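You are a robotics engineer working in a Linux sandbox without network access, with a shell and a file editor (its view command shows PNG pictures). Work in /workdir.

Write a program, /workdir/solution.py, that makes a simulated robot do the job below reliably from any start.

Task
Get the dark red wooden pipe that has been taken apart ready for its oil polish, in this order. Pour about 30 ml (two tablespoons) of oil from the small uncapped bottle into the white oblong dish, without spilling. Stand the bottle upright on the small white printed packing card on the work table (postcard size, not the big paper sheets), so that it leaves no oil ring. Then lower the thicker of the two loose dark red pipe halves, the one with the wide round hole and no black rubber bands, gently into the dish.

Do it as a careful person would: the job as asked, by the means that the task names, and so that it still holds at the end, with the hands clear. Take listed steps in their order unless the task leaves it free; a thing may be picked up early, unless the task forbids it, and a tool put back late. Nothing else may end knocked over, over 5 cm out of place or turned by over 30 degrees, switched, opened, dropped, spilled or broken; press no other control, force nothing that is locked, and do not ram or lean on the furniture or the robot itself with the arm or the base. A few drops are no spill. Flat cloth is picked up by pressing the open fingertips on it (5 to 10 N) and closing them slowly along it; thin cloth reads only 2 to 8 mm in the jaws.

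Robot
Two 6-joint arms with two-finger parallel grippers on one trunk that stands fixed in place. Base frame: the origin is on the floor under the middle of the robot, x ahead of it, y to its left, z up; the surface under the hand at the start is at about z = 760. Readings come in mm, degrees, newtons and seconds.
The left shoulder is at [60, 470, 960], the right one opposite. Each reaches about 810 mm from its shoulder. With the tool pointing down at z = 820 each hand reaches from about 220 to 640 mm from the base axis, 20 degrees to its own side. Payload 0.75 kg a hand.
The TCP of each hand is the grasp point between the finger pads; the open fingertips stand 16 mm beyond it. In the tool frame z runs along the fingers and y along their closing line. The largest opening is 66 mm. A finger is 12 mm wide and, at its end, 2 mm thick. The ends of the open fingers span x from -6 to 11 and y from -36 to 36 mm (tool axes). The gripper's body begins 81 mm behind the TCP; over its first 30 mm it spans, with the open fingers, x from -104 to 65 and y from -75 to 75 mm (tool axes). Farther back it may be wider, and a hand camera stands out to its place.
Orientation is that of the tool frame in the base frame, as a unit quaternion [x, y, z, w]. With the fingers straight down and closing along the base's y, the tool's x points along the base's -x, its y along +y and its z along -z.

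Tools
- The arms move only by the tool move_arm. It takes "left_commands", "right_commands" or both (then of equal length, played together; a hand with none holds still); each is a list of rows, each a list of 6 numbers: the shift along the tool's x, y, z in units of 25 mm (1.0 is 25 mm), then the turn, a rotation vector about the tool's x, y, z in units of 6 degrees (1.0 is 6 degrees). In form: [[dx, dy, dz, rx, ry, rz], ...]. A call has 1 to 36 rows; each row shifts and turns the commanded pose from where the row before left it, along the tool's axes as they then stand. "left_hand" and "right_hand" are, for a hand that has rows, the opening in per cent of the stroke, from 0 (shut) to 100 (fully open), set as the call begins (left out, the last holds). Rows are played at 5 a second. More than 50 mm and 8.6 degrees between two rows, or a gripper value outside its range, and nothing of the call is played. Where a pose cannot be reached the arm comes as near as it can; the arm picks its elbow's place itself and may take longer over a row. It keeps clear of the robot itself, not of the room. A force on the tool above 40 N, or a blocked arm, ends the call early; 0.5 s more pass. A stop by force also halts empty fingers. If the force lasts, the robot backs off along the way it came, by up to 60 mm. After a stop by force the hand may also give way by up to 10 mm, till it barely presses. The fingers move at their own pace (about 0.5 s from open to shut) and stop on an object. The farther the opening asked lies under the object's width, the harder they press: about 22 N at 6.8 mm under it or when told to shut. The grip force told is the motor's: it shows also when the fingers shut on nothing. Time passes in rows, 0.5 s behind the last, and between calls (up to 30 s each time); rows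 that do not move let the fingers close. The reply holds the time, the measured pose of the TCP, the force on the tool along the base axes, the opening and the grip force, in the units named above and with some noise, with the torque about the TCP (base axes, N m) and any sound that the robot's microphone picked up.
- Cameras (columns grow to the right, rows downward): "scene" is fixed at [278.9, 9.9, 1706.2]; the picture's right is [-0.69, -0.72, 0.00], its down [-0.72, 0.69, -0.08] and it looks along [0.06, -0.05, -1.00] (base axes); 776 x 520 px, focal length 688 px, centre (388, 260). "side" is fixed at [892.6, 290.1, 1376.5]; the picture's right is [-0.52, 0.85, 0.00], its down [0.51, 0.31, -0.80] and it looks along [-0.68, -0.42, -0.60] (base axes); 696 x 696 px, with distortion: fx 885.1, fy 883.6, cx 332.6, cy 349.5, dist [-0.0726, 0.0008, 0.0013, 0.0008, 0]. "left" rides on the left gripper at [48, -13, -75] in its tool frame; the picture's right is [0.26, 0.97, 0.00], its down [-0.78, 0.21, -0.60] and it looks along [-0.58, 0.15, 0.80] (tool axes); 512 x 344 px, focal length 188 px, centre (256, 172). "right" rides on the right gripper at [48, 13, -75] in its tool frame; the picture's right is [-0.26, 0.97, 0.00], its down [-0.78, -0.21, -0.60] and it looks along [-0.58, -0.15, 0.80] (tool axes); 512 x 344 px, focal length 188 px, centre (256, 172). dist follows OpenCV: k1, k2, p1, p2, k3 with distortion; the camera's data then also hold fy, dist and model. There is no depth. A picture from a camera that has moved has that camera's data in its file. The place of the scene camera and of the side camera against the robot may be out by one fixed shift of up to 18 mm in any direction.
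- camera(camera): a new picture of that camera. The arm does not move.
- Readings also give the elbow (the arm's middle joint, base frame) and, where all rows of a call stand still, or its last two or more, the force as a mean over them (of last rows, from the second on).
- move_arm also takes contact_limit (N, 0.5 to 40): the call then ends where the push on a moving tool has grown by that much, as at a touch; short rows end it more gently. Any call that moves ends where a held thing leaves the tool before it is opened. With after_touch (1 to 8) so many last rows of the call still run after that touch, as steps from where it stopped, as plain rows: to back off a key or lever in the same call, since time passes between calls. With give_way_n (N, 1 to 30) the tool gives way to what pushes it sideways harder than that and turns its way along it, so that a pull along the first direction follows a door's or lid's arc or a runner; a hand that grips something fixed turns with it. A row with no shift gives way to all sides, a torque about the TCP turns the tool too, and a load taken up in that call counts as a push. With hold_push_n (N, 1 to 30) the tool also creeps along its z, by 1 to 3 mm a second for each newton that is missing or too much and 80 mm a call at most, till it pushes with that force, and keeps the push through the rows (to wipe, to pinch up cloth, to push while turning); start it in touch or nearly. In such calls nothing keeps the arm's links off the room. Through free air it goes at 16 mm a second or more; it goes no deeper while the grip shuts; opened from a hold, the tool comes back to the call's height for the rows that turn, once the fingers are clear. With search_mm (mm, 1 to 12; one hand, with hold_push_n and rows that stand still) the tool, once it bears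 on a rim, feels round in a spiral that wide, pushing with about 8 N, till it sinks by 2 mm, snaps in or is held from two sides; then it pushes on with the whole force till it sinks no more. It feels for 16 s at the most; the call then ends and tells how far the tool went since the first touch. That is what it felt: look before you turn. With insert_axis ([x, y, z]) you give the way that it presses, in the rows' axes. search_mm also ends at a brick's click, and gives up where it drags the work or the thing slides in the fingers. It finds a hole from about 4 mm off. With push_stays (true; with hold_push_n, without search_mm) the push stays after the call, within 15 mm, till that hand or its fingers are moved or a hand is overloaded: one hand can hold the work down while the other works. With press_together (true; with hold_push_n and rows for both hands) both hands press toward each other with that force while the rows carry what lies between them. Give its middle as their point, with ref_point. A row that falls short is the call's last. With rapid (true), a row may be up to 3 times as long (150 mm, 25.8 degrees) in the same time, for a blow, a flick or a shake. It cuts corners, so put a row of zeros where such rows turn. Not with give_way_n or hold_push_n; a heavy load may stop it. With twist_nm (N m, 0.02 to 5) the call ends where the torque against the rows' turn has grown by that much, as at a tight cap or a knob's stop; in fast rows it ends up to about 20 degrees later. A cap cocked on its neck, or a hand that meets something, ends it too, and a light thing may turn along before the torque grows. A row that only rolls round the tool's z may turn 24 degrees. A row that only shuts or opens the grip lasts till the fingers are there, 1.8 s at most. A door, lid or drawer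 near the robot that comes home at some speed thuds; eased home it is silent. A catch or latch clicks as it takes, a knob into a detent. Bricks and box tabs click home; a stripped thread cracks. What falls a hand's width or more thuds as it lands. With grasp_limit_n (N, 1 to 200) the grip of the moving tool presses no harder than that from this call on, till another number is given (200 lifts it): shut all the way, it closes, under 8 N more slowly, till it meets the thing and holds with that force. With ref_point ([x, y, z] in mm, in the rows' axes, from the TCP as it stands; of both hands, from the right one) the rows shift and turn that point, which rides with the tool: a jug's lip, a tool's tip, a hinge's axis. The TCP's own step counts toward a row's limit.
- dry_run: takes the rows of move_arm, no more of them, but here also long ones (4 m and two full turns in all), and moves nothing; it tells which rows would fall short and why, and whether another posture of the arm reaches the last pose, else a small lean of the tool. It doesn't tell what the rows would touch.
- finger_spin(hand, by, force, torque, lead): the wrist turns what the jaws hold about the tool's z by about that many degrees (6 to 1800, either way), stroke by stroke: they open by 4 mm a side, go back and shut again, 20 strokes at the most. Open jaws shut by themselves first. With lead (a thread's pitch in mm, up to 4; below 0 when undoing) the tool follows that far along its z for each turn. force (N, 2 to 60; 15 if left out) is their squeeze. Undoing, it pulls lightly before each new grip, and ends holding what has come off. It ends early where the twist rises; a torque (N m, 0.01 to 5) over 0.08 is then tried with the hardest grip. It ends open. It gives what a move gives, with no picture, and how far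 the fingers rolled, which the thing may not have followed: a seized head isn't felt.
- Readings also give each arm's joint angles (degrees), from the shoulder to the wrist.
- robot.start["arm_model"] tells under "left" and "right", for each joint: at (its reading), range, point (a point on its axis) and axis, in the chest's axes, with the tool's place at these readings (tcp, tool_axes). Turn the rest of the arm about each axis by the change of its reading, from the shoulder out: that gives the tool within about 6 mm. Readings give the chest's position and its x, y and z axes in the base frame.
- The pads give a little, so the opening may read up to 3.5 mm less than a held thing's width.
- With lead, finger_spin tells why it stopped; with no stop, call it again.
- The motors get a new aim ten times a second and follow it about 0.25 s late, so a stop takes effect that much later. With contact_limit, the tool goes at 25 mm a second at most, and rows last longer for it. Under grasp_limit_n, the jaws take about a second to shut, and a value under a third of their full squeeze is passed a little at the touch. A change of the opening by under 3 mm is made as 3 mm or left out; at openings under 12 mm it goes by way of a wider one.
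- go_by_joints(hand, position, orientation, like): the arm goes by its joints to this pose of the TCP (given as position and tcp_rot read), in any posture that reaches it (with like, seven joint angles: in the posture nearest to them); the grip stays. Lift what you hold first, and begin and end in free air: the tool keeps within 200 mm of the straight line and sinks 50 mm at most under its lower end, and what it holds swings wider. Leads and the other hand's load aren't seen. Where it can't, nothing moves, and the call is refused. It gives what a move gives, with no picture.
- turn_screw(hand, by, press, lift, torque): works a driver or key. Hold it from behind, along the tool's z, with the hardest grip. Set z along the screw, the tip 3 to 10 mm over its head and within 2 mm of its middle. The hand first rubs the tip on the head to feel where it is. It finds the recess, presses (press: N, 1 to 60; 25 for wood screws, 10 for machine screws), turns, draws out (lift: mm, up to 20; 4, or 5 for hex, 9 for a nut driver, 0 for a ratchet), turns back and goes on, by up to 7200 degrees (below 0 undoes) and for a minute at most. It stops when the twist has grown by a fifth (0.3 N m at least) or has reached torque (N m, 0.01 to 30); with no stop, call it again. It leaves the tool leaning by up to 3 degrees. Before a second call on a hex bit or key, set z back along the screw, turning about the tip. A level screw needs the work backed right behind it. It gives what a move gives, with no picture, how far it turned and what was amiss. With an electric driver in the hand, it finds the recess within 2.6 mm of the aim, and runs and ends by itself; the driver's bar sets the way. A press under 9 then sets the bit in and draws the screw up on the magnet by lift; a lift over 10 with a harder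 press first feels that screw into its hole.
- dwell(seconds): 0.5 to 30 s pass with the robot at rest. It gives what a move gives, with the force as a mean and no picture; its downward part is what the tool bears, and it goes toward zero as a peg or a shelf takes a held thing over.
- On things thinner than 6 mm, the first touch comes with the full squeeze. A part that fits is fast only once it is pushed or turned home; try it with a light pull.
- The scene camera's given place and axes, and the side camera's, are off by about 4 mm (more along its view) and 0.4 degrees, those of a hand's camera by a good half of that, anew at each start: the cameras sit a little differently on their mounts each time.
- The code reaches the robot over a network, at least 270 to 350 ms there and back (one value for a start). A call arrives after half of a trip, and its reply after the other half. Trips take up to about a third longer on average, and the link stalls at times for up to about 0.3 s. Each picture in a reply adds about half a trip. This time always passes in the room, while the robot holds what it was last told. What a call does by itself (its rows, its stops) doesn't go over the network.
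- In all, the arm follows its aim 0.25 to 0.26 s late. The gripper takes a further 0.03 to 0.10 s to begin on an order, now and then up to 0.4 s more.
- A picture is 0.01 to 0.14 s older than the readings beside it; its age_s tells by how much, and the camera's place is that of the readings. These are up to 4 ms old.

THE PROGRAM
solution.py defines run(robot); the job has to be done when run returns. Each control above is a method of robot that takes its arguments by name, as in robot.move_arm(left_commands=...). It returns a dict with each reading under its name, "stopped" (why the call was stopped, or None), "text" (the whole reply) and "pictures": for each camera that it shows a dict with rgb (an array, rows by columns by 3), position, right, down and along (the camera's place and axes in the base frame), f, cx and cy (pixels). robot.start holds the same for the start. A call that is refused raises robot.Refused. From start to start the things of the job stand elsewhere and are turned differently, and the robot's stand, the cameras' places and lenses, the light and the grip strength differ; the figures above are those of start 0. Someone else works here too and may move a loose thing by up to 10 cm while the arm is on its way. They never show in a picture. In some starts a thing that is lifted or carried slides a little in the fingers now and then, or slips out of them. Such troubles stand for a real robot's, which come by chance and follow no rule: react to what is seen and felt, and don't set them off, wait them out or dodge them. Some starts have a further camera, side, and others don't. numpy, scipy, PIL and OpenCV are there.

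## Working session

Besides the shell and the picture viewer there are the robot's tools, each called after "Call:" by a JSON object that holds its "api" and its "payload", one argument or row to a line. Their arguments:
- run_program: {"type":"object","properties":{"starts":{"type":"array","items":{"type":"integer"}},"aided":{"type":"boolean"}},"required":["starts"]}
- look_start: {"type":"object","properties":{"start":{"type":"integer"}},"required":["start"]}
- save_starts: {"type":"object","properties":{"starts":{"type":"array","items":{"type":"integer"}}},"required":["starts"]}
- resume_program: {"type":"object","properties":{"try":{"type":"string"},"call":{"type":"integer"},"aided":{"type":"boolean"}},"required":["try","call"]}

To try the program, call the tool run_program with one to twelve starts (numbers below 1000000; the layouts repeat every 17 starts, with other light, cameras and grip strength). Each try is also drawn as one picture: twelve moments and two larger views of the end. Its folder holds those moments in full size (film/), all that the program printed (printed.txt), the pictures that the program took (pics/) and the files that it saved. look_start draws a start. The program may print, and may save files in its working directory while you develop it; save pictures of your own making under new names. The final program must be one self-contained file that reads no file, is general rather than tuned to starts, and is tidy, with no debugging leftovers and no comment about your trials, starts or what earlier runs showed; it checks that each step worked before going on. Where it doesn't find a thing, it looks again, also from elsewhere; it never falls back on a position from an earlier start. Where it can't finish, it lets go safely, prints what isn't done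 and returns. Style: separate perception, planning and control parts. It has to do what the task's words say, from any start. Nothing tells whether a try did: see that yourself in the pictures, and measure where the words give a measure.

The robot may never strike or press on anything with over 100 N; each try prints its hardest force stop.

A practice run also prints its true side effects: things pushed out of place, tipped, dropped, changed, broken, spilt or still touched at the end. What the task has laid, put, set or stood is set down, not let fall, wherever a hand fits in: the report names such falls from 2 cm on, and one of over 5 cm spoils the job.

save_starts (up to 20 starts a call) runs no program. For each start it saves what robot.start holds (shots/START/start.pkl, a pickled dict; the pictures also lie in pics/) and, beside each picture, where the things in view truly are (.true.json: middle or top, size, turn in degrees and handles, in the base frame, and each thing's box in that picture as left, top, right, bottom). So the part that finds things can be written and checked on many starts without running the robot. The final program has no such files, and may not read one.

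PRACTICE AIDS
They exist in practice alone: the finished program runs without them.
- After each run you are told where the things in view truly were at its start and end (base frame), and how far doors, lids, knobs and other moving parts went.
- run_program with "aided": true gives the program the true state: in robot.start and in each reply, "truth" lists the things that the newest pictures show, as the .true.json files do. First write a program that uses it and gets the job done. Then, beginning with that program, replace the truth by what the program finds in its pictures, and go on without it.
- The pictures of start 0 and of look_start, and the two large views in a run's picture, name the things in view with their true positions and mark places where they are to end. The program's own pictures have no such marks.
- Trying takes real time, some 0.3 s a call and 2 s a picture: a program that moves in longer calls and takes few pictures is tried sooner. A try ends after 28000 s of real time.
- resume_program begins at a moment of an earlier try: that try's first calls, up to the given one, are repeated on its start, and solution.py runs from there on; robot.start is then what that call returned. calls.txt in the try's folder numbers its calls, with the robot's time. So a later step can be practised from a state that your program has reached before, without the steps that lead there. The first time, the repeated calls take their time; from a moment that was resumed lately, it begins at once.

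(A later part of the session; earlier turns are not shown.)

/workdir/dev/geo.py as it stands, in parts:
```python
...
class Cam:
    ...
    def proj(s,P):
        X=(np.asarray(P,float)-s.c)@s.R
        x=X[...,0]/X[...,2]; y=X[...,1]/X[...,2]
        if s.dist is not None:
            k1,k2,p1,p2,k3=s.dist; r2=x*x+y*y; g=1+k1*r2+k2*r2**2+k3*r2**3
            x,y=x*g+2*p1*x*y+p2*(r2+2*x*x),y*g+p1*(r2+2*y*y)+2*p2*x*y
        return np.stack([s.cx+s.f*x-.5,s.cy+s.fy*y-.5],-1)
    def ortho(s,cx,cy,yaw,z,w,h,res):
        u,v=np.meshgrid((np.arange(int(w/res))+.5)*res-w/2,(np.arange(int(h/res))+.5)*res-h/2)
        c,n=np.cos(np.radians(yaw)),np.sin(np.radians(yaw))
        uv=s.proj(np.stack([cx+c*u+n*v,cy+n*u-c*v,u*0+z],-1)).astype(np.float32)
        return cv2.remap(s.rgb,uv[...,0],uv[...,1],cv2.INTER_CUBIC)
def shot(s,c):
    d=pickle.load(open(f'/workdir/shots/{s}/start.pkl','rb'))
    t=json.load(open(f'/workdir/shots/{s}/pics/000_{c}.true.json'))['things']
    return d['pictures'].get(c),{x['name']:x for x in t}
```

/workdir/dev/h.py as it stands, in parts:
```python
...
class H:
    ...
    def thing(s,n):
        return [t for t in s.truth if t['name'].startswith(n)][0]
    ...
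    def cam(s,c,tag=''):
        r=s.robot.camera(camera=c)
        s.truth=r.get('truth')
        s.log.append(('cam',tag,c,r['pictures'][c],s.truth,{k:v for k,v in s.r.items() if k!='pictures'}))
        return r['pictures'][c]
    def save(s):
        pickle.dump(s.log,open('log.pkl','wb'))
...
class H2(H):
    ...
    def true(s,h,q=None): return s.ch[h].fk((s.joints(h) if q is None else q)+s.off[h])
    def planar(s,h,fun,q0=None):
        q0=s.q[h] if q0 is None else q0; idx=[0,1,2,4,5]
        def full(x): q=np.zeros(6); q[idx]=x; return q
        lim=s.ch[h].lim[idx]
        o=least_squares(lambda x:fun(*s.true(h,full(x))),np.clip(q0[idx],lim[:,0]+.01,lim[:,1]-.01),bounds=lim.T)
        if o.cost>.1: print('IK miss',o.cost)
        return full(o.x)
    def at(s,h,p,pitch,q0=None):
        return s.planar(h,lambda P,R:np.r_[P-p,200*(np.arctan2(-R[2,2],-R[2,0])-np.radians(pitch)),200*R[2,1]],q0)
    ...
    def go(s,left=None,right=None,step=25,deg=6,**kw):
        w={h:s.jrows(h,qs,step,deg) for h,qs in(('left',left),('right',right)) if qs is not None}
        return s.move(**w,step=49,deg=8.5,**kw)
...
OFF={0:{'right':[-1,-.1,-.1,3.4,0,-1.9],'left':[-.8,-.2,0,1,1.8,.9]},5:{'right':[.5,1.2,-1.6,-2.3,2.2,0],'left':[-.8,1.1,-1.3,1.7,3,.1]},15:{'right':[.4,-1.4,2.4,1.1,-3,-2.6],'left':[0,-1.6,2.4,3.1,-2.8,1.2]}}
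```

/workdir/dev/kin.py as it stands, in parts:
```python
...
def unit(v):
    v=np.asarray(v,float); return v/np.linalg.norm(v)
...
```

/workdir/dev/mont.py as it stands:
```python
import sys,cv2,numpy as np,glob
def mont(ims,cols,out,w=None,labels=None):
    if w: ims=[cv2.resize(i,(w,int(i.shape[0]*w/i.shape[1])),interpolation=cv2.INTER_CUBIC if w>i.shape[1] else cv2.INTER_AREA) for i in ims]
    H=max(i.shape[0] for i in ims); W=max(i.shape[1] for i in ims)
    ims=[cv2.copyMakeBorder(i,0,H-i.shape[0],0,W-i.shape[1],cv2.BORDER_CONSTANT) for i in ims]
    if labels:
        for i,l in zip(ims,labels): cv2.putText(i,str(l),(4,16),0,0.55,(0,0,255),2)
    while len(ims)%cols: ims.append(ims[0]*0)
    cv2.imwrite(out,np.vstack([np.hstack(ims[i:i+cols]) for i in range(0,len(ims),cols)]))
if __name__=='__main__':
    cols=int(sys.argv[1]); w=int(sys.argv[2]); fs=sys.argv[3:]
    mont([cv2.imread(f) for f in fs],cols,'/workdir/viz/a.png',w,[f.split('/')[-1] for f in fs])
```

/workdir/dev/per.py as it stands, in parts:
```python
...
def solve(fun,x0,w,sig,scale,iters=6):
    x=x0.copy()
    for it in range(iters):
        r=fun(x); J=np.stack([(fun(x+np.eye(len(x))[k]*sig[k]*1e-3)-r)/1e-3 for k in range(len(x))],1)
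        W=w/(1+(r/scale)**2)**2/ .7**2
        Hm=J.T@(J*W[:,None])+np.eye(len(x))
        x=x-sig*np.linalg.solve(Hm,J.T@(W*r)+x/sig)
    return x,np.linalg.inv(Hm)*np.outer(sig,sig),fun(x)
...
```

View /workdir/viz/a.png

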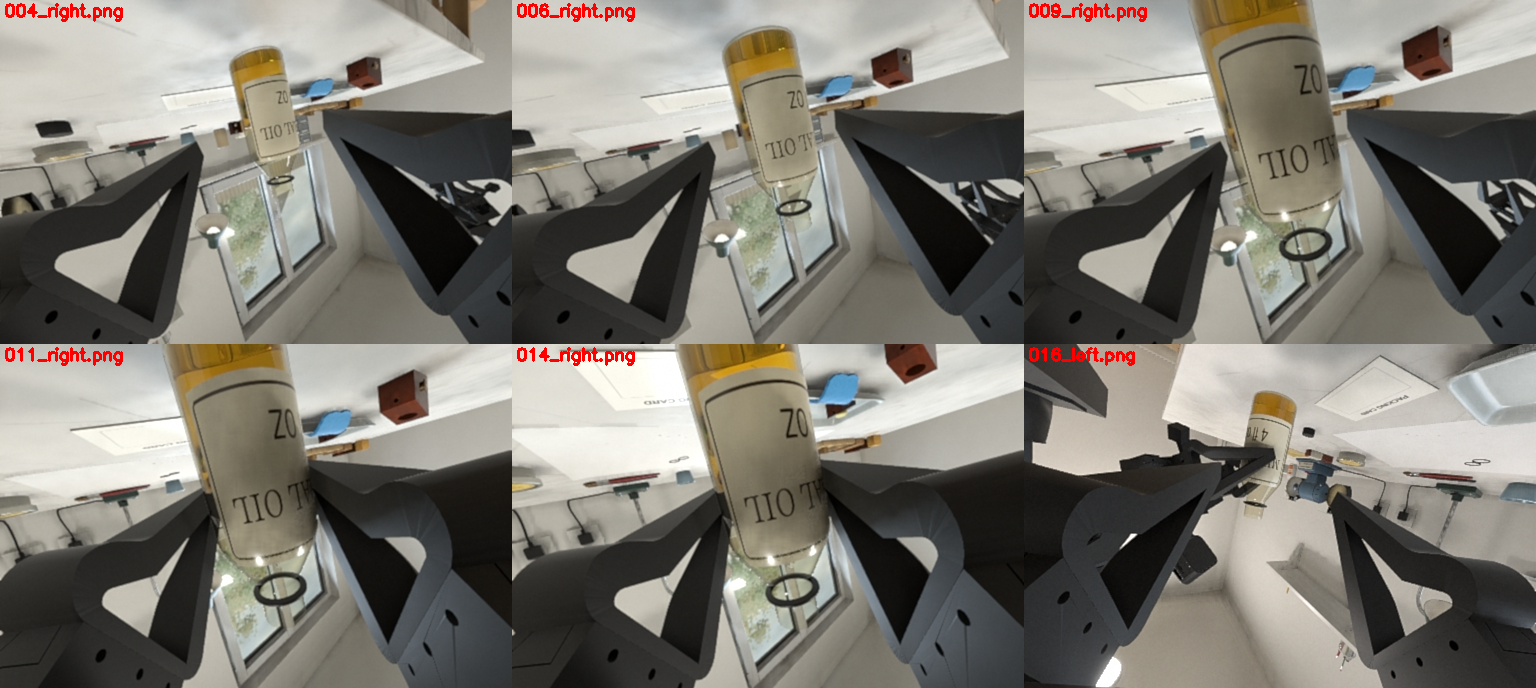

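```bash
cd /workdir; cat >> dev/h.py <<'EOF'
def pourq(h,base_t,axis_t,xy,zlip,tilt,side,pitch,q0):
    def f(P,R):
        a=R@axis_t; top=P+R@base_t+123*a
        tl=np.arccos(a[2]); dn=np.array([0,0,-1.])+a*a[2]
        lip=top+11*dn/max(np.linalg.norm(dn),.2)
        hz=unit(R[:,2]*[1,1,0]); lat=np.cross([0,0,1.],hz)
        ang=np.arctan2(side*a@lat*1.0,a[2]) if tilt<20 else tl
        return np.r_[lip-[xy[0],xy[1],zlip],200*(ang-np.radians(tilt)),200*(np.arcsin(-R[2,2])-np.radians(pitch))]
    q0=q0.copy()
    if tilt>=20: q0[5]=-side*np.radians(tilt)
    return h.planar('right',f,q0)
EOF
cat > solution.py <<'EOF'
import sys; sys.path.insert(0,'/workdir/dev')
from h import *
def run(robot):
    h=H2(robot,off=OFF[0])
    try:
        b=np.array(h.thing('bottle')['centre'])
        d=unit([b[0]-60,b[1]+470,0]); g=np.array([b[0],b[1],760+54])+3*d
        q1=h.at('right',g-90*d+[0,0,150],25,np.radians([45,10,130,0,-30,0])); q2=h.at('right',g-70*d+[0,0,10],25,q1)
        h.go(left=[h.at('left',[330,300,1000],60,np.radians([30,0,100,0,40,0]))],right=[h.at('right',[300,-250,1050],90,np.radians([45,10,90,0,90,0])),q1,q2],tag='pre')
        h.go(right=[h.at('right',g,25)],step=8,tag='in')
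        h.go(right=[h.q['right']],right_hand=0,settle=5,tag='shut')
        P,R=h.true('right'); base_t=R.T@(np.array([b[0],b[1],760])-P); axis_t=R[2].copy()
        pickle.dump((base_t,axis_t),open('/workdir/dev/held.pkl','wb'))
        h.go(right=[h.at('right',g+[0,0,80],25)],step=8,tag='lift')
        xy=(507,15); side=-1
        qs=[];q=h.q['right']
        for t in (0,25,40,55,62):
            q=pourq(h,base_t,axis_t,xy,760+max(70,50+123*np.cos(np.radians(t))+15*np.sin(np.radians(t))),t,side,25,q); qs.append(q)
        h.go(left=[h.at('left',[430,170,880],40)],right=qs,step=12,deg=4,tag='over')
        h.cam('side','t62'); h.cam('left','t62'); h.cam('right','t62')
        for t in range(66,92,3):
            q=pourq(h,base_t,axis_t,xy,760+max(70,40+123*np.cos(np.radians(t))),t,side,25,q)
            h.go(right=[q],deg=1,tag=f't{t}')
            h.cam('side',f't{t}'); h.cam('left',f't{t}'); h.cam('right',f't{t}')
            P,R=h.true('right'); print(t,round(np.degrees(np.arccos((R@axis_t)[2])),1),h.thing('bottle')['tilt'],h.thing('bottle')['centre'],P+R@base_t+61.5*R@axis_t,[k for k in h.thing('bottle') if k not in('name','centre','size','yaw','tilt','foot_top_z')])
        h.go(right=qs[::-1],step=12,deg=6,tag='back')
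        h.cam('side','end'); h.cam('left','end'); h.cam('scene','end')
    finally: h.save()
EOF
```

```text
(no output)
```

Call:
{"api": "run_program", "payload": {
  "starts": [0],
  "aided": true
}}

```text
start 0: the program ran to its end; ended at 72 s after 50 calls; force stops 0; side effects: oil bottle is still touched; picture: runs/006_start0/film.png
truly, at the start (base frame, mm): bottle of mineral oil middle [369.0, -146.0, 821.0], turned -111.0 degrees; oblong dish middle [494.0, 74.0, 768.0], turned 97.0 degrees; packing card middle [477.0, -131.0, 761.0], turned -72.0 degrees; padauk pipe bowl middle [360.0, 40.0, 777.0], turned -90.0 degrees; lid middle [540.0, -300.0, 767.0], turned -90.0 degrees; blue polishing cloth middle [445.0, 46.0, 772.0], its own corners [[476.0, 28.0, 767.0], [462.0, 75.0, 770.0], [417.0, 62.0, 764.0], [427.0, 15.0, 767.0]], 95% lying open; padauk pipe stem middle [468.0, 106.0, 775.0], turned -90.0 degrees; pat of beeswax middle [497.0, 157.0, 768.0], turned 59.0 degrees; paper towel middle [715.0, -15.0, 760.0], its own corners [[575.0, 235.0, 761.0], [575.0, -265.0, 762.0], [855.0, -265.0, 763.0], [855.0, 235.0, 760.0]], 100% lying open; lid middle [735.0, -325.0, 780.0], turned -78.0 degrees; tin of paste wax middle [735.0, -325.0, 770.0], turned -78.0 degrees
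truly, at the end (base frame, mm): bottle of mineral oil middle [502.0, 11.0, 852.0], turned -109.0 degrees; oblong dish middle [494.0, 74.0, 768.0], turned 97.0 degrees; packing card middle [477.0, -131.0, 761.0], turned -72.0 degrees; padauk pipe bowl middle [360.0, 40.0, 777.0], turned -90.0 degrees; blue polishing cloth middle [445.0, 46.0, 772.0], its own corners [[476.0, 28.0, 766.0], [461.0, 75.0, 767.0], [418.0, 62.0, 764.0], [428.0, 15.0, 767.0]], 92% lying open; padauk pipe stem middle [468.0, 106.0, 775.0], turned -90.0 degrees; pat of beeswax middle [497.0, 157.0, 768.0], turned 59.0 degrees; paper towel middle [715.0, -15.0, 760.0], its own corners [[575.0, 235.0, 761.0], [575.0, -265.0, 762.0], [855.0, -265.0, 763.0], [855.0, 235.0, 760.0]], 100% lying open; rubber ring middle [680.0, 170.0, 785.0]; bloodwood pipe stem middle [679.0, 187.0, 794.0], turned -27.0 degrees; bloodwood pipe bowl middle [679.0, 187.0, 778.0], turned -27.0 degrees; rubber ring middle [740.0, 147.0, 785.0]; rubber ring middle [759.0, -64.0, 762.0]; walnut pipe stem middle [741.0, 163.0, 795.0], turned -35.0 degrees; walnut pipe bowl middle [741.0, 163.0, 779.0], turned -35.0 degrees; rubber ring middle [782.0, -79.0, 762.0]
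IK miss 68.28580117184869
66 65.7 65 [470.0, 61.0, 838.0] [471.3  63.4 835.9] []
69 68.7 68 [471.0, 63.0, 835.0] [472.   65.1 833.9] []
72 71.8 71 [471.0, 64.0, 833.0] [472.5  66.  831.2] []
75 75.0 74 [472.0, 66.0, 830.0] [473.6  68.  828.6] []
78 77.5 76 [473.0, 65.0, 830.0] [473.9  67.7 827.5] []
81 80.8 80 [474.0, 67.0, 831.0] [474.3  69.3 829.3] []
84 83.4 82 [475.0, 67.0, 832.0] [476.2  69.4 830.1] []
87 86.6 86 [477.0, 68.0, 834.0] [476.7  70.3 831.1] []
90 89.3 88 [478.0, 68.0, 835.0] [478.5  70.8 832.7] []
```

```bash
cd /workdir; cat runs/006_start0/dbg.txt | cut -c1-150; python3 -c "
import sys; sys.path.insert(0,'dev')
import pickle,cv2,numpy as np
from mont import mont
L=pickle.load(open('runs/006_start0/log.pkl','rb'))
cs={(l[1],l[2]):l[3]['rgb'][:,:,::-1].copy() for l in L if l[0]=='cam'}
ims=[];lab=[]
for t in ('t66','t75','t81','t84','t90','end'):
    for c in('side','left','right'):
        if (t,c) not in cs: c='scene'
        im=cs[t,c]
        if c=='side': im=im[440:696,140:521]
        ims.append(im); lab.append(t)
mont(ims,3,'viz/a.png',480,lab)
"
```

```text
pre t=10.5 l p=[329.5 299.3 996.1] err=[-0.5 -0.7 -3.9] dq=[-0.1  0.5  0.3  0.5 -0.3 -0.2] F=[7.9, -6.6, 1.7] w=66.1 g=0.0 q=[ 33. -24. 131.   0.  42.
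pre t=10.5 r p=[ 323.4 -194.4  828.7] err=[0.7 0.1 4.7] dq=[-0.1 -0.8  0.2 -0.1 -0.1 -0.4] F=[-0.6, -2.5, 10.4] w=66.1 g=0.0 q=[ 49.  25. 151.   0. -6
in t=13.8 r p=[ 371.6 -143.3  820. ] err=[0.6 0.5 6. ] dq=[ 0.1 -0.8  0.2  0.2 -0.3  0.3] F=[-3.5, -8.1, 6.1] w=66.1 g=0.1 q=[ 49.  30. 137.   0. -52.
shut t=16.0 r p=[ 371.6 -142.   820. ] err=[0.5 1.8 6. ] dq=[ 0.1 -0.8  0.  -0.1  0.   0.3] F=[-3.8, -4.1, 4.2] w=43.0 g=21.9 q=[ 49.  30. 137.   0. -
lift t=19.5 r p=[ 371.  -141.7  886.6] err=[-0.1  2.1 -7.4] dq=[ 0.3  1.3 -0.5  0.3 -0.   0.1] F=[6.3, 8.6, -13.7] w=43.0 g=21.2 q=[ 48.  13. 138.   0
over t=29.9 l p=[430.3 170.6 884.4] err=[0.3 0.6 4.4] dq=[-0.2 -0.7  0.1 -1.6  0.2  1.7] F=[-3.4, 3.6, 5.5] w=66.1 g=0.1 q=[ 40.  14. 126.   0. -11.  
over t=29.9 r p=[475.   66.1 863.2] err=[ 0.1 -0.6  2.4] dq=[-0.1 -0.4  0.  -0.9  0.7  0.6] F=[-5.9, -9.6, 4.4] w=42.0 g=19.9 q=[ 53.  46.  81.   0. -
t66 t=33.9 r p=[474.4  67.  834.7] err=[-1.1 -1.4  0.7] dq=[ 0.  -0.5  0.3  0.3  0.9 -0.4] F=[-8.9, -13.4, 6.0] w=42.0 g=20.3 q=[ 54.  50.  80.   0. -
t69 t=37.4 r p=[475.2  68.8 832.8] err=[-0.9 -0.9  1.6] dq=[-0.  -0.4  0.3 -0.3  0.4  0. ] F=[-8.8, -14.0, 6.6] w=42.0 g=20.4 q=[ 54.  50.  79.   0. -
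t72 t=41.0 r p=[475.8  69.6 830. ] err=[-1.1 -1.1  1.7] dq=[-0.  -0.5  0.5 -0.4  0.4  0.2] F=[-8.0, -9.2, 4.4] w=42.0 g=20.3 q=[ 54.  51.  79.   0. -1
t75 t=44.5 r p=[476.9  71.5 827.5] err=[-1.  -0.1  2.1] dq=[-0.  -0.4  0.2 -0.8  0.4  0.8] F=[-6.9, -11.7, 4.8] w=42.0 g=21.1 q=[ 54.  52.  78.   0. -
t78 t=48.1 r p=[477.3  71.2 826.3] err=[-1.7 -1.3 -0.5] dq=[ 0.  -0.3  0.5 -0.1  0.2 -0.3] F=[-9.4, -14.2, 4.0] w=42.0 g=20.6 q=[ 54.  52.  78.   0. -
t81 t=51.7 r p=[477.6  72.8 828.1] err=[-2.6 -0.3 -2. ] dq=[ 0.1 -0.1  0.4 -0.8  0.3  0.6] F=[-10.3, -12.4, 2.6] w=42.0 g=20.8 q=[ 54.  51.  77.   0. 
t84 t=55.4 r p=[479.6  72.8 828.8] err=[-2.1 -0.9 -4.5] dq=[ 0.1  0.2  0.3 -0.3  0.  -0.1] F=[-6.1, -6.3, 0.3] w=42.0 g=19.7 q=[ 53.  51.  77.   0. -1
t87 t=59.1 r p=[480.2  73.6 829.8] err=[-3.1 -0.4 -6.7] dq=[ 0.2  0.4  0.3 -0.2  0.1  0.1] F=[-9.5, -10.0, 1.0] w=42.0 g=21.1 q=[ 53.  51.  77.   0. -
t90 t=62.9 r p=[482.   74.1 831.4] err=[-3.1 -0.2 -8.4] dq=[ 0.2  0.5  0.1  0.   0.4 -0.2] F=[-6.3, -6.8, -0.9] w=42.0 g=20.5 q=[ 53.  51.  76.   0. -
back t=70.3 r p=[505.6  18.  849. ] err=[ -2.8   0.  -20.9] dq=[ 0.1  1.9 -0.6 -0.3  0.8  0.5] F=[13.3, 13.8, -8.1] w=42.0 g=20.1 q=[ 49.  43.  86.   
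```

View /workdir/viz/a.png

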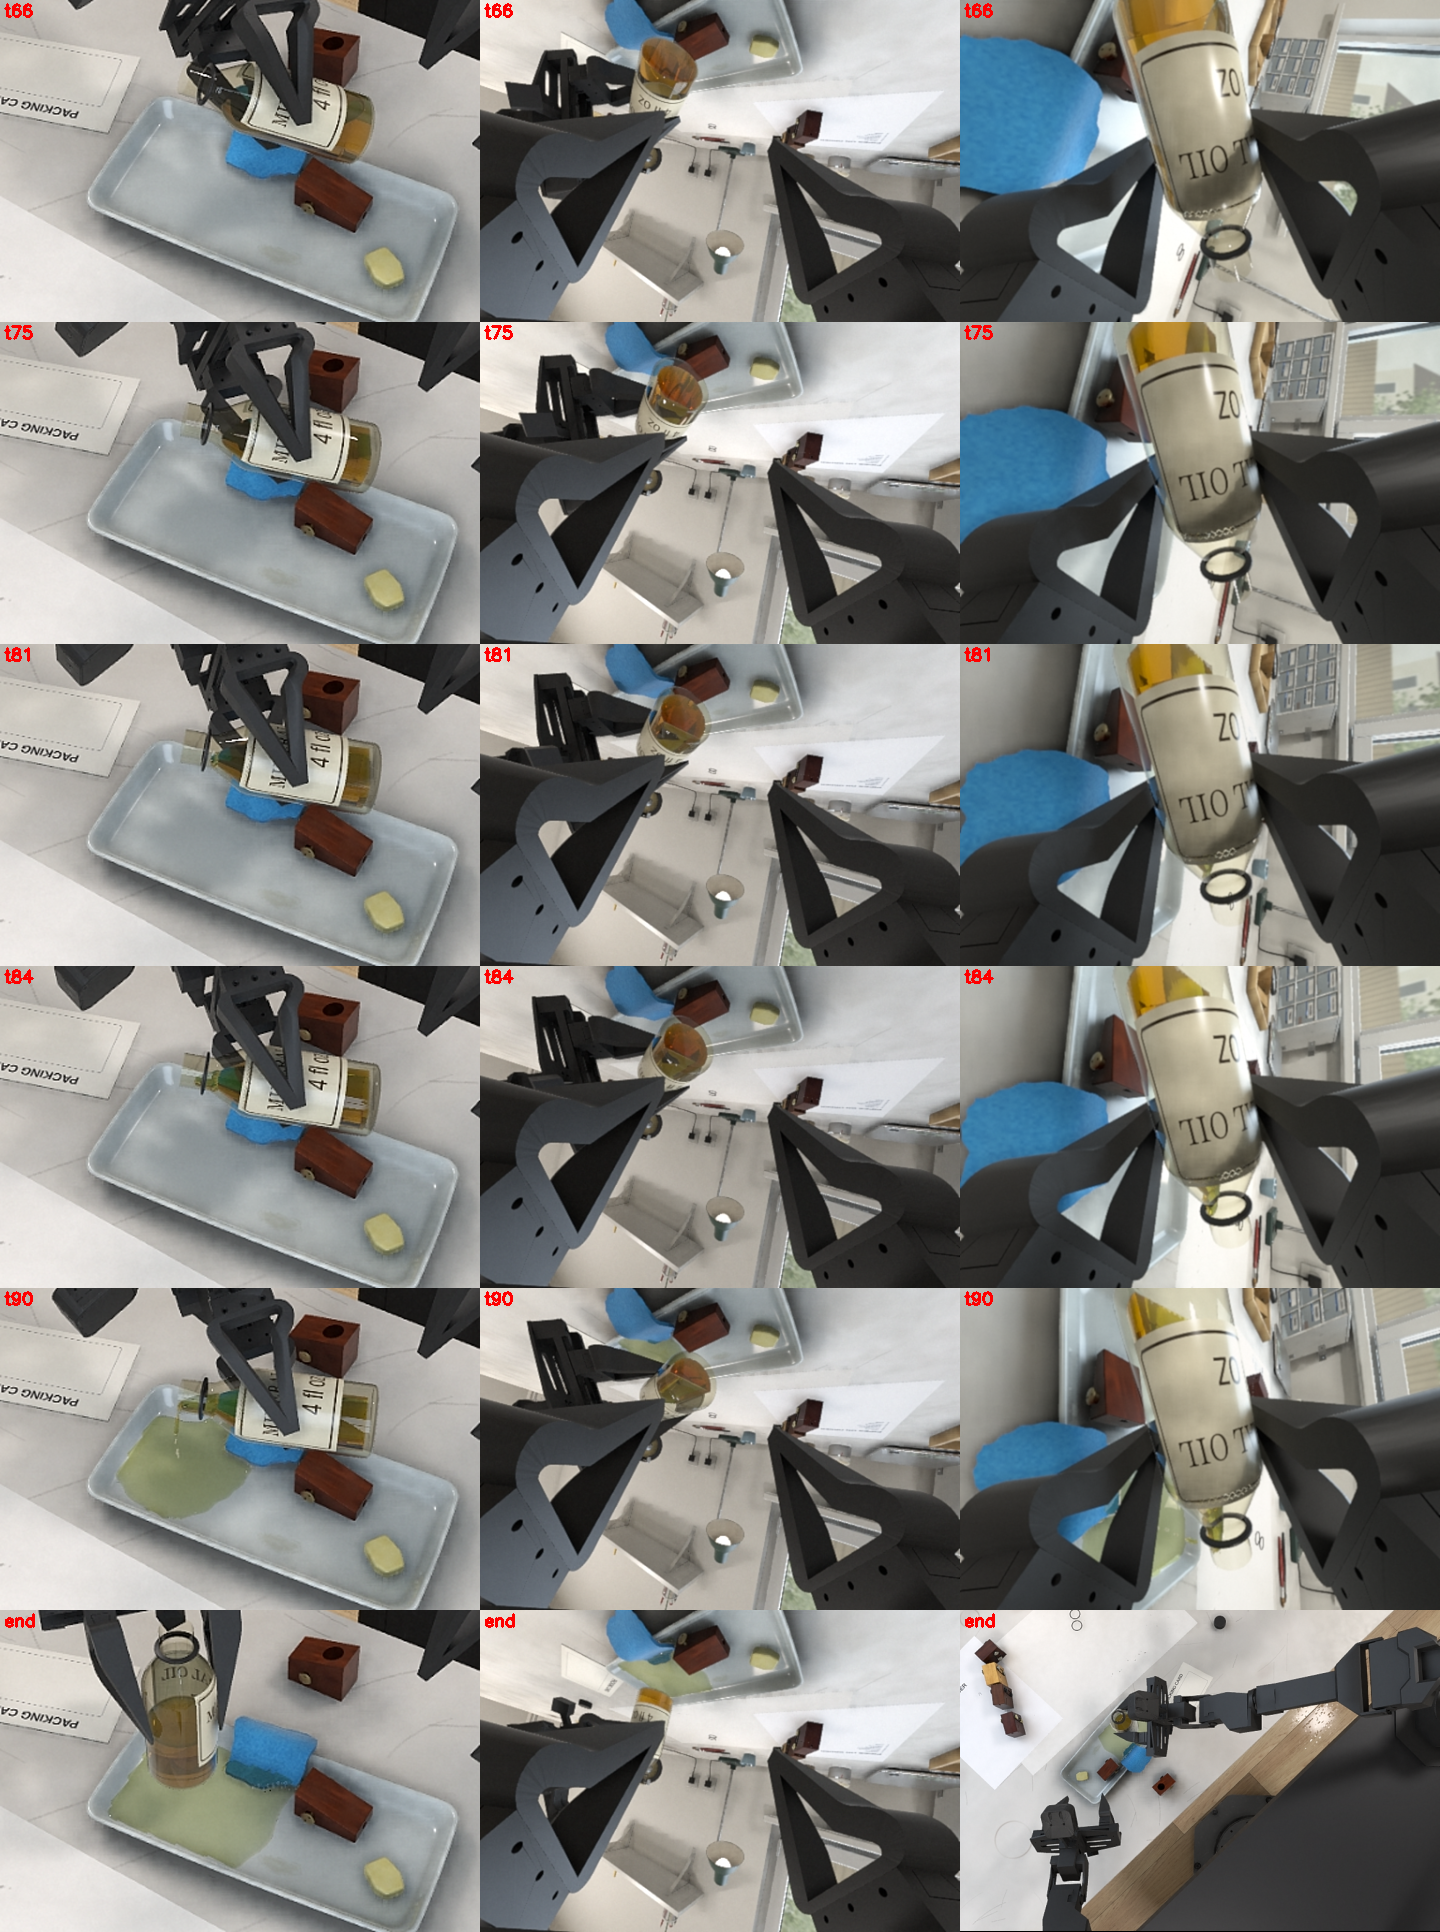

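```bash
cd /workdir; tail -6 runs/006_start0/calls.txt; cat > solution.py <<'EOF'
import sys; sys.path.insert(0,'/workdir/dev')
from h import *
def run(robot):
    print(robot.start.keys())
    h=H2(robot,start=pickle.load(open('/workdir/shots/0/start.pkl','rb')),off=OFF[0])
    try:
        h.go(right=[h.at('right',[480,0,900],25),h.at('right',[400,-170,900],25)],left=[h.at('left',[430,170,950],60),h.at('left',[470,110,900],85)],step=15,tag='away')
        for t in (0,5,15,30):
            if t: robot.dwell(seconds=t)
            h.cam('left',f'w{t}'); h.cam('side',f'w{t}')
    finally: h.save()
EOF
```

```text
45 63.8 s camera
46 64.3 s camera
47 70.3 s move_arm
48 70.6 s camera
49 71.2 s camera
50 71.7 s camera
```

Call:
{"api": "resume_program", "payload": {
  "try": "006_start0",
  "call": 47,
  "aided": true
}}

```text
start 0: the program ran to its end; ended at 132 s after 12 calls; force stops 0; side effects: oil bottle is still touched; picture: runs/007_start0/film.png
truly, at the start (base frame, mm): bottle of mineral oil middle [369.0, -146.0, 821.0], turned -111.0 degrees; oblong dish middle [494.0, 74.0, 768.0], turned 97.0 degrees; packing card middle [477.0, -131.0, 761.0], turned -72.0 degrees; padauk pipe bowl middle [360.0, 40.0, 777.0], turned -90.0 degrees; lid middle [540.0, -300.0, 767.0], turned -90.0 degrees; blue polishing cloth middle [445.0, 46.0, 772.0], its own corners [[476.0, 28.0, 767.0], [462.0, 75.0, 770.0], [417.0, 62.0, 764.0], [427.0, 15.0, 767.0]], 95% lying open; padauk pipe stem middle [468.0, 106.0, 775.0], turned -90.0 degrees; pat of beeswax middle [497.0, 157.0, 768.0], turned 59.0 degrees; paper towel middle [715.0, -15.0, 760.0], its own corners [[575.0, 235.0, 761.0], [575.0, -265.0, 762.0], [855.0, -265.0, 763.0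], [855.0, 235.0, 760.0]], 100% lying open; lid middle [735.0, -325.0, 780.0], turned -78.0 degrees; tin of paste wax middle [735.0, -325.0, 770.0], turned -78.0 degrees
truly, at the end (base frame, mm): bottle of mineral oil middle [395.0, -179.0, 910.0], turned -115.0 degrees; oblong dish middle [494.0, 74.0, 768.0], turned 97.0 degrees; packing card middle [477.0, -131.0, 761.0], turned -72.0 degrees; padauk pipe bowl middle [360.0, 40.0, 777.0], turned -90.0 degrees; padauk pipe stem middle [468.0, 106.0, 775.0], turned -90.0 degrees; pat of beeswax middle [497.0, 157.0, 768.0], turned 59.0 degrees; blue polishing cloth middle [445.0, 46.0, 771.0], its own corners [[476.0, 28.0, 766.0], [461.0, 75.0, 766.0], [418.0, 62.0, 764.0], [429.0, 15.0, 767.0]], 91% lying open; lid middle [540.0, -300.0, 767.0], turned -90.0 degrees; rubber ring middle [680.0, 170.0, 785.0]; bloodwood pipe stem middle [679.0, 187.0, 794.0], turned -27.0 degrees; bloodwood pipe bowl middle [679.0, 187.0, 778.0], turned -27.0 degrees; rubber ring middle [740.0, 147.0, 785.0]; walnut pipe stem middle [741.0, 163.0, 795.0], turned -35.0 degrees; walnut pipe bowl middle [741.0, 163.0, 779.0], turned -35.0 degrees; paper towel middle [715.0, -15.0, 760.0], its own corners [[575.0, 235.0, 761.0], [575.0, -265.0, 762.0], [855.0, -265.0, 763.0], [855.0, 235.0, 760.0]], 100% lying open; order list middle [756.0, 218.0, 761.0], its own corners [[610.0, 317.0, 760.0], [624.0, 101.0, 761.0], [902.0, 119.0, 760.0], [888.0, 335.0, 760.0]], 100% lying open
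dict_keys(['stopped', 'text', 't', 'left_position', 'left_tcp_rot', 'left_contact_force', 'left_mean force', 'left_moment', 'left_grip_width', 'left_grip_force', 'left_joint angles', 'left_elbow', 'right_position', 'right_tcp_rot', 'right_contact_force', 'right_mean force', 'right_moment', 'right_grip_width', 'right_grip_force', 'right_joint angles', 'right_elbow', "right joints allow a turn about the tool's z of", 'chest position', 'chest axes', 'truth', 'pictures', 'arm_model'])
```

```bash
cd /workdir; python3 -c "
import sys; sys.path.insert(0,'dev')
import pickle,cv2,numpy as np
from mont import mont
from geo import Cam
L=pickle.load(open('runs/006_start0/log.pkl','rb'))+pickle.load(open('runs/007_start0/log.pkl','rb'))
cs={(l[1],l[2]):l[3] for l in L if l[0]=='cam'}
ims=[];lab=[]
for t,c in [('t84','side'),('t87','side'),('t90','side'),('end','side'),('w0','side'),('w5','side'),('w15','side'),('w30','side'),('w30','left')]:
    ims.append(Cam(cs[t,c]).ortho(494,74,97,765,260,170,.5)[:,:,::-1].copy()); lab.append(t)
mont(ims,3,'viz/a.png',None,lab)
"
```

```text
(no output)
```

View /workdir/viz/a.png

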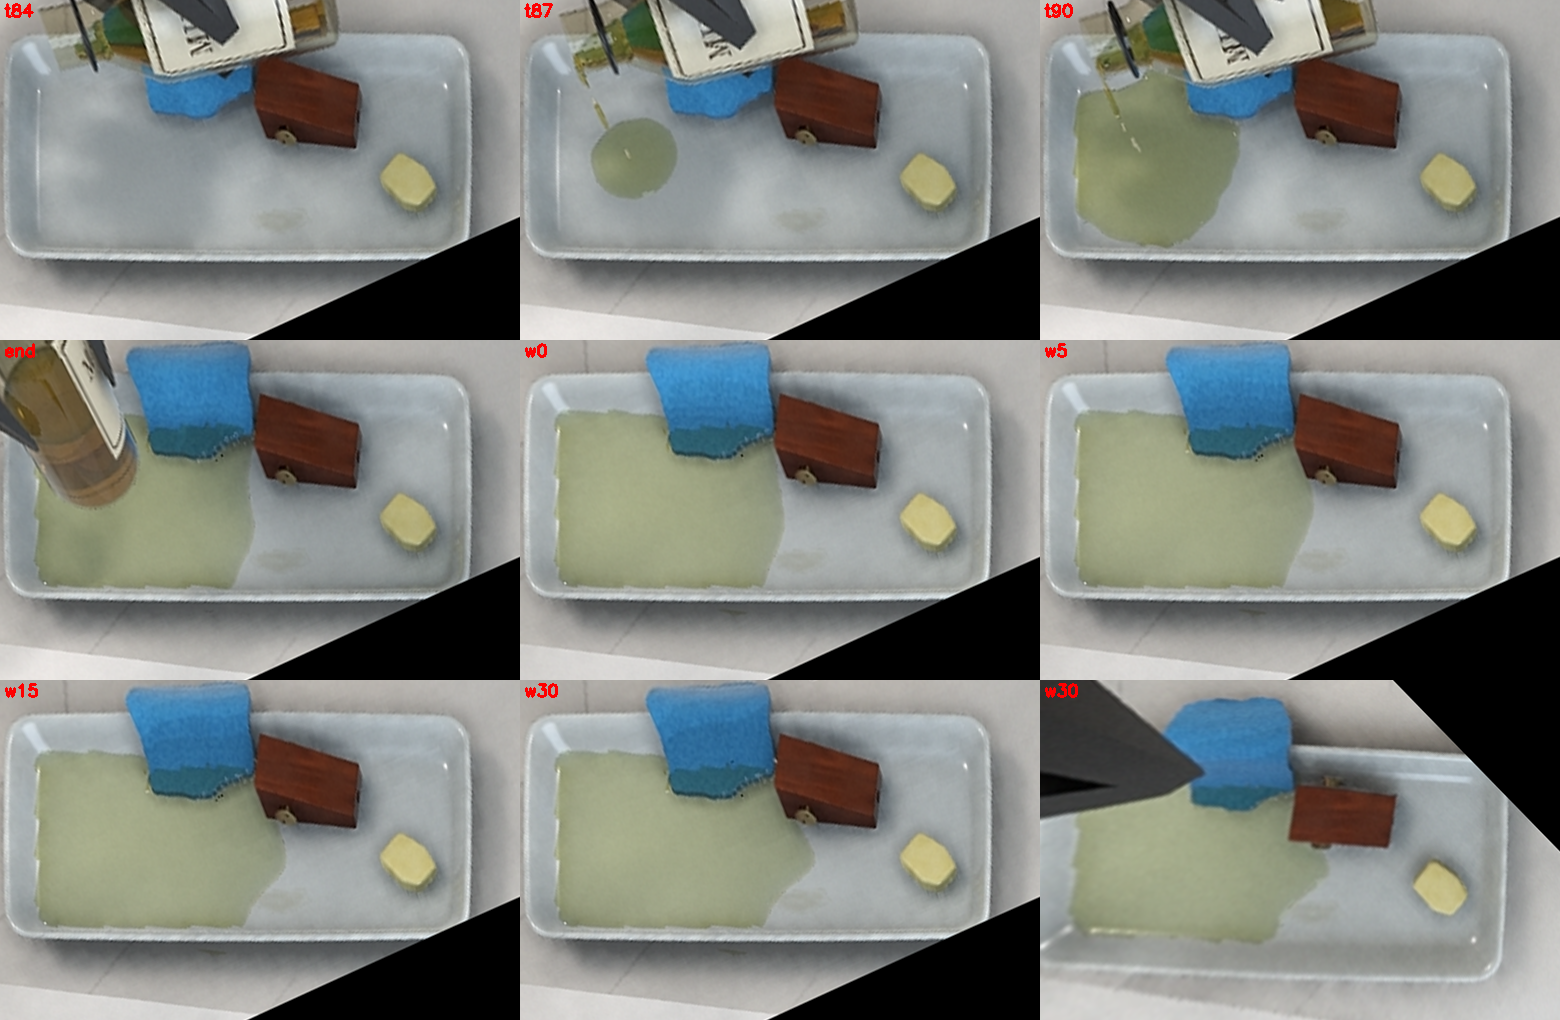

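```bash
cd /workdir; python3 -c "
import sys; sys.path.insert(0,'dev')
import pickle,cv2,numpy as np
from mont import mont
from geo import Cam, shot
L=pickle.load(open('runs/007_start0/log.pkl','rb'))
cs={(l[1],l[2]):l[3] for l in L if l[0]=='cam'}
def front(p,c,res=.2):
    C=Cam(p); d=np.array(c)-C.c; d[2]=0; d/=np.linalg.norm(d); s=np.array([d[1],-d[0],0])
    u,v=np.meshgrid(np.arange(-40,40,res),np.arange(145,-30,-res))
    uv=C.proj(np.array(c)+u[...,None]*s+v[...,None]*[0,0,1]).astype(np.float32)
    im=cv2.remap(C.rgb,uv[...,0],uv[...,1],cv2.INTER_CUBIC)[:,:,::-1].copy()
    for z in range(-20,140,10):
        y=int((145-z)/res); cv2.line(im,(0,y),(25,y),(0,0,255),1); cv2.putText(im,str(z),(26,y+4),0,.45,(0,0,255),1)
    for x in (-23,0,23): cv2.line(im,(int((x+40)/res),0),(int((x+40)/res),30),(0,0,255),1)
    e=C.c-c; print(np.degrees(np.arctan2(e[2],np.hypot(*e[:2]))))
    return im
ims=[front(shot(0,'side')[0],np.array([369,-146,760.])),front(cs['w30','side'],np.array([395,-179,848.5]))]
L=pickle.load(open('runs/005_start0/log.pkl','rb'))
cs={(l[1],l[2]):l[3] for l in L if l[0]=='cam'}
ims.append(cv2.resize(cs['pre2','right']['rgb'][230:10:-1,305:195:-1,::-1],None,fx=4,fy=4,interpolation=cv2.INTER_CUBIC))
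mont(ims,3,'viz/a.png')
"
```

```text
42.13632451831293
37.6714108530084
```

View /workdir/viz/a.png

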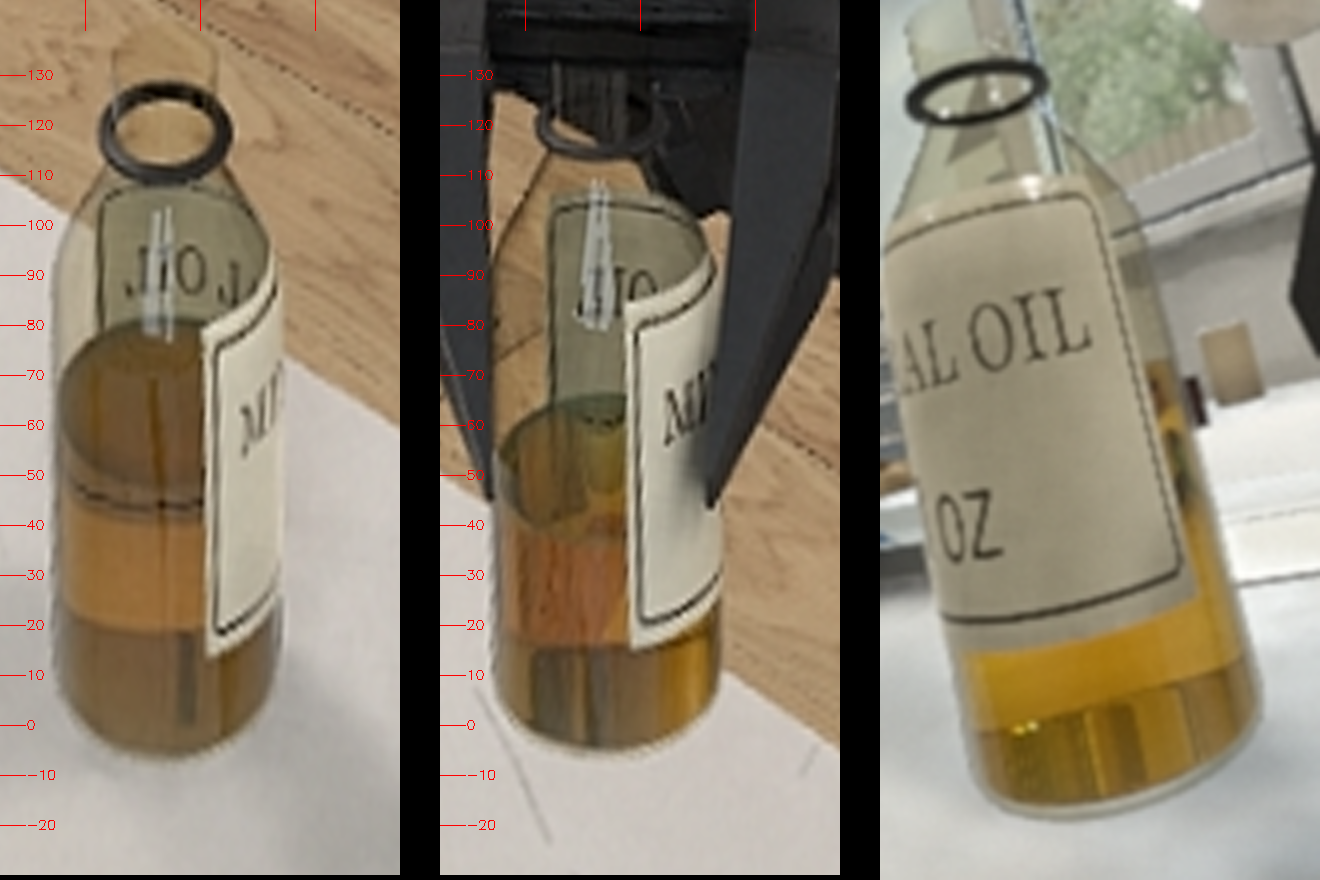

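```bash
cd /workdir; python3 -c "
import sys; sys.path.insert(0,'dev')
from geo import *
np.set_printoptions(precision=0,suppress=True)
def ray(p,u,v):
    C=Cam(p); d=C.R@[(u-C.cx)/C.f,(v-C.cy)/C.fy,1]; return C.c,d/np.linalg.norm(d)
def tri(rs):
    A=sum(np.eye(3)-np.outer(d,d) for c,d in rs); b=sum((np.eye(3)-np.outer(d,d))@c for c,d in rs); x=np.linalg.solve(A,b)
    return x,[np.linalg.norm(np.cross(x-c,d)).round() for c,d in rs]
print(tri([ray(shot(0,'side')[0],42,190),ray(shot(1,'scene')[0],44,75),ray(shot(6,'scene')[0],121,171)]))
print(tri([ray(shot(0,'side')[0],48,231),ray(shot(1,'scene')[0],58,94),ray(shot(6,'scene')[0],130,185)]))
p,t=shot(0,'scene')
for z in (760,):
    for uv in((160,519),(720,0)):
        c,d=ray(p,*uv); print('table edge',c+d*(z-c[2])/d[2])
p,t=shot(4,'scene')
for uv in((100,340),(600,316)):
    c,d=ray(p,*uv); print([c+d*(z-c[2])/d[2] for z in(830,870)])
"

```

```text
(array([ 190., -593.,  850.]), [np.float64(1.0), np.float64(3.0), np.float64(1.0)])
(array([ 185., -603.,  785.]), [np.float64(3.0), np.float64(7.0), np.float64(5.0)])
table edge [292. 421. 760.]
table edge [ 273. -638.  760.]
[array([180., 342., 830.]), array([174., 326., 870.])]
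[array([ 185., -308.,  830.]), array([ 178., -295.,  870.])]
```

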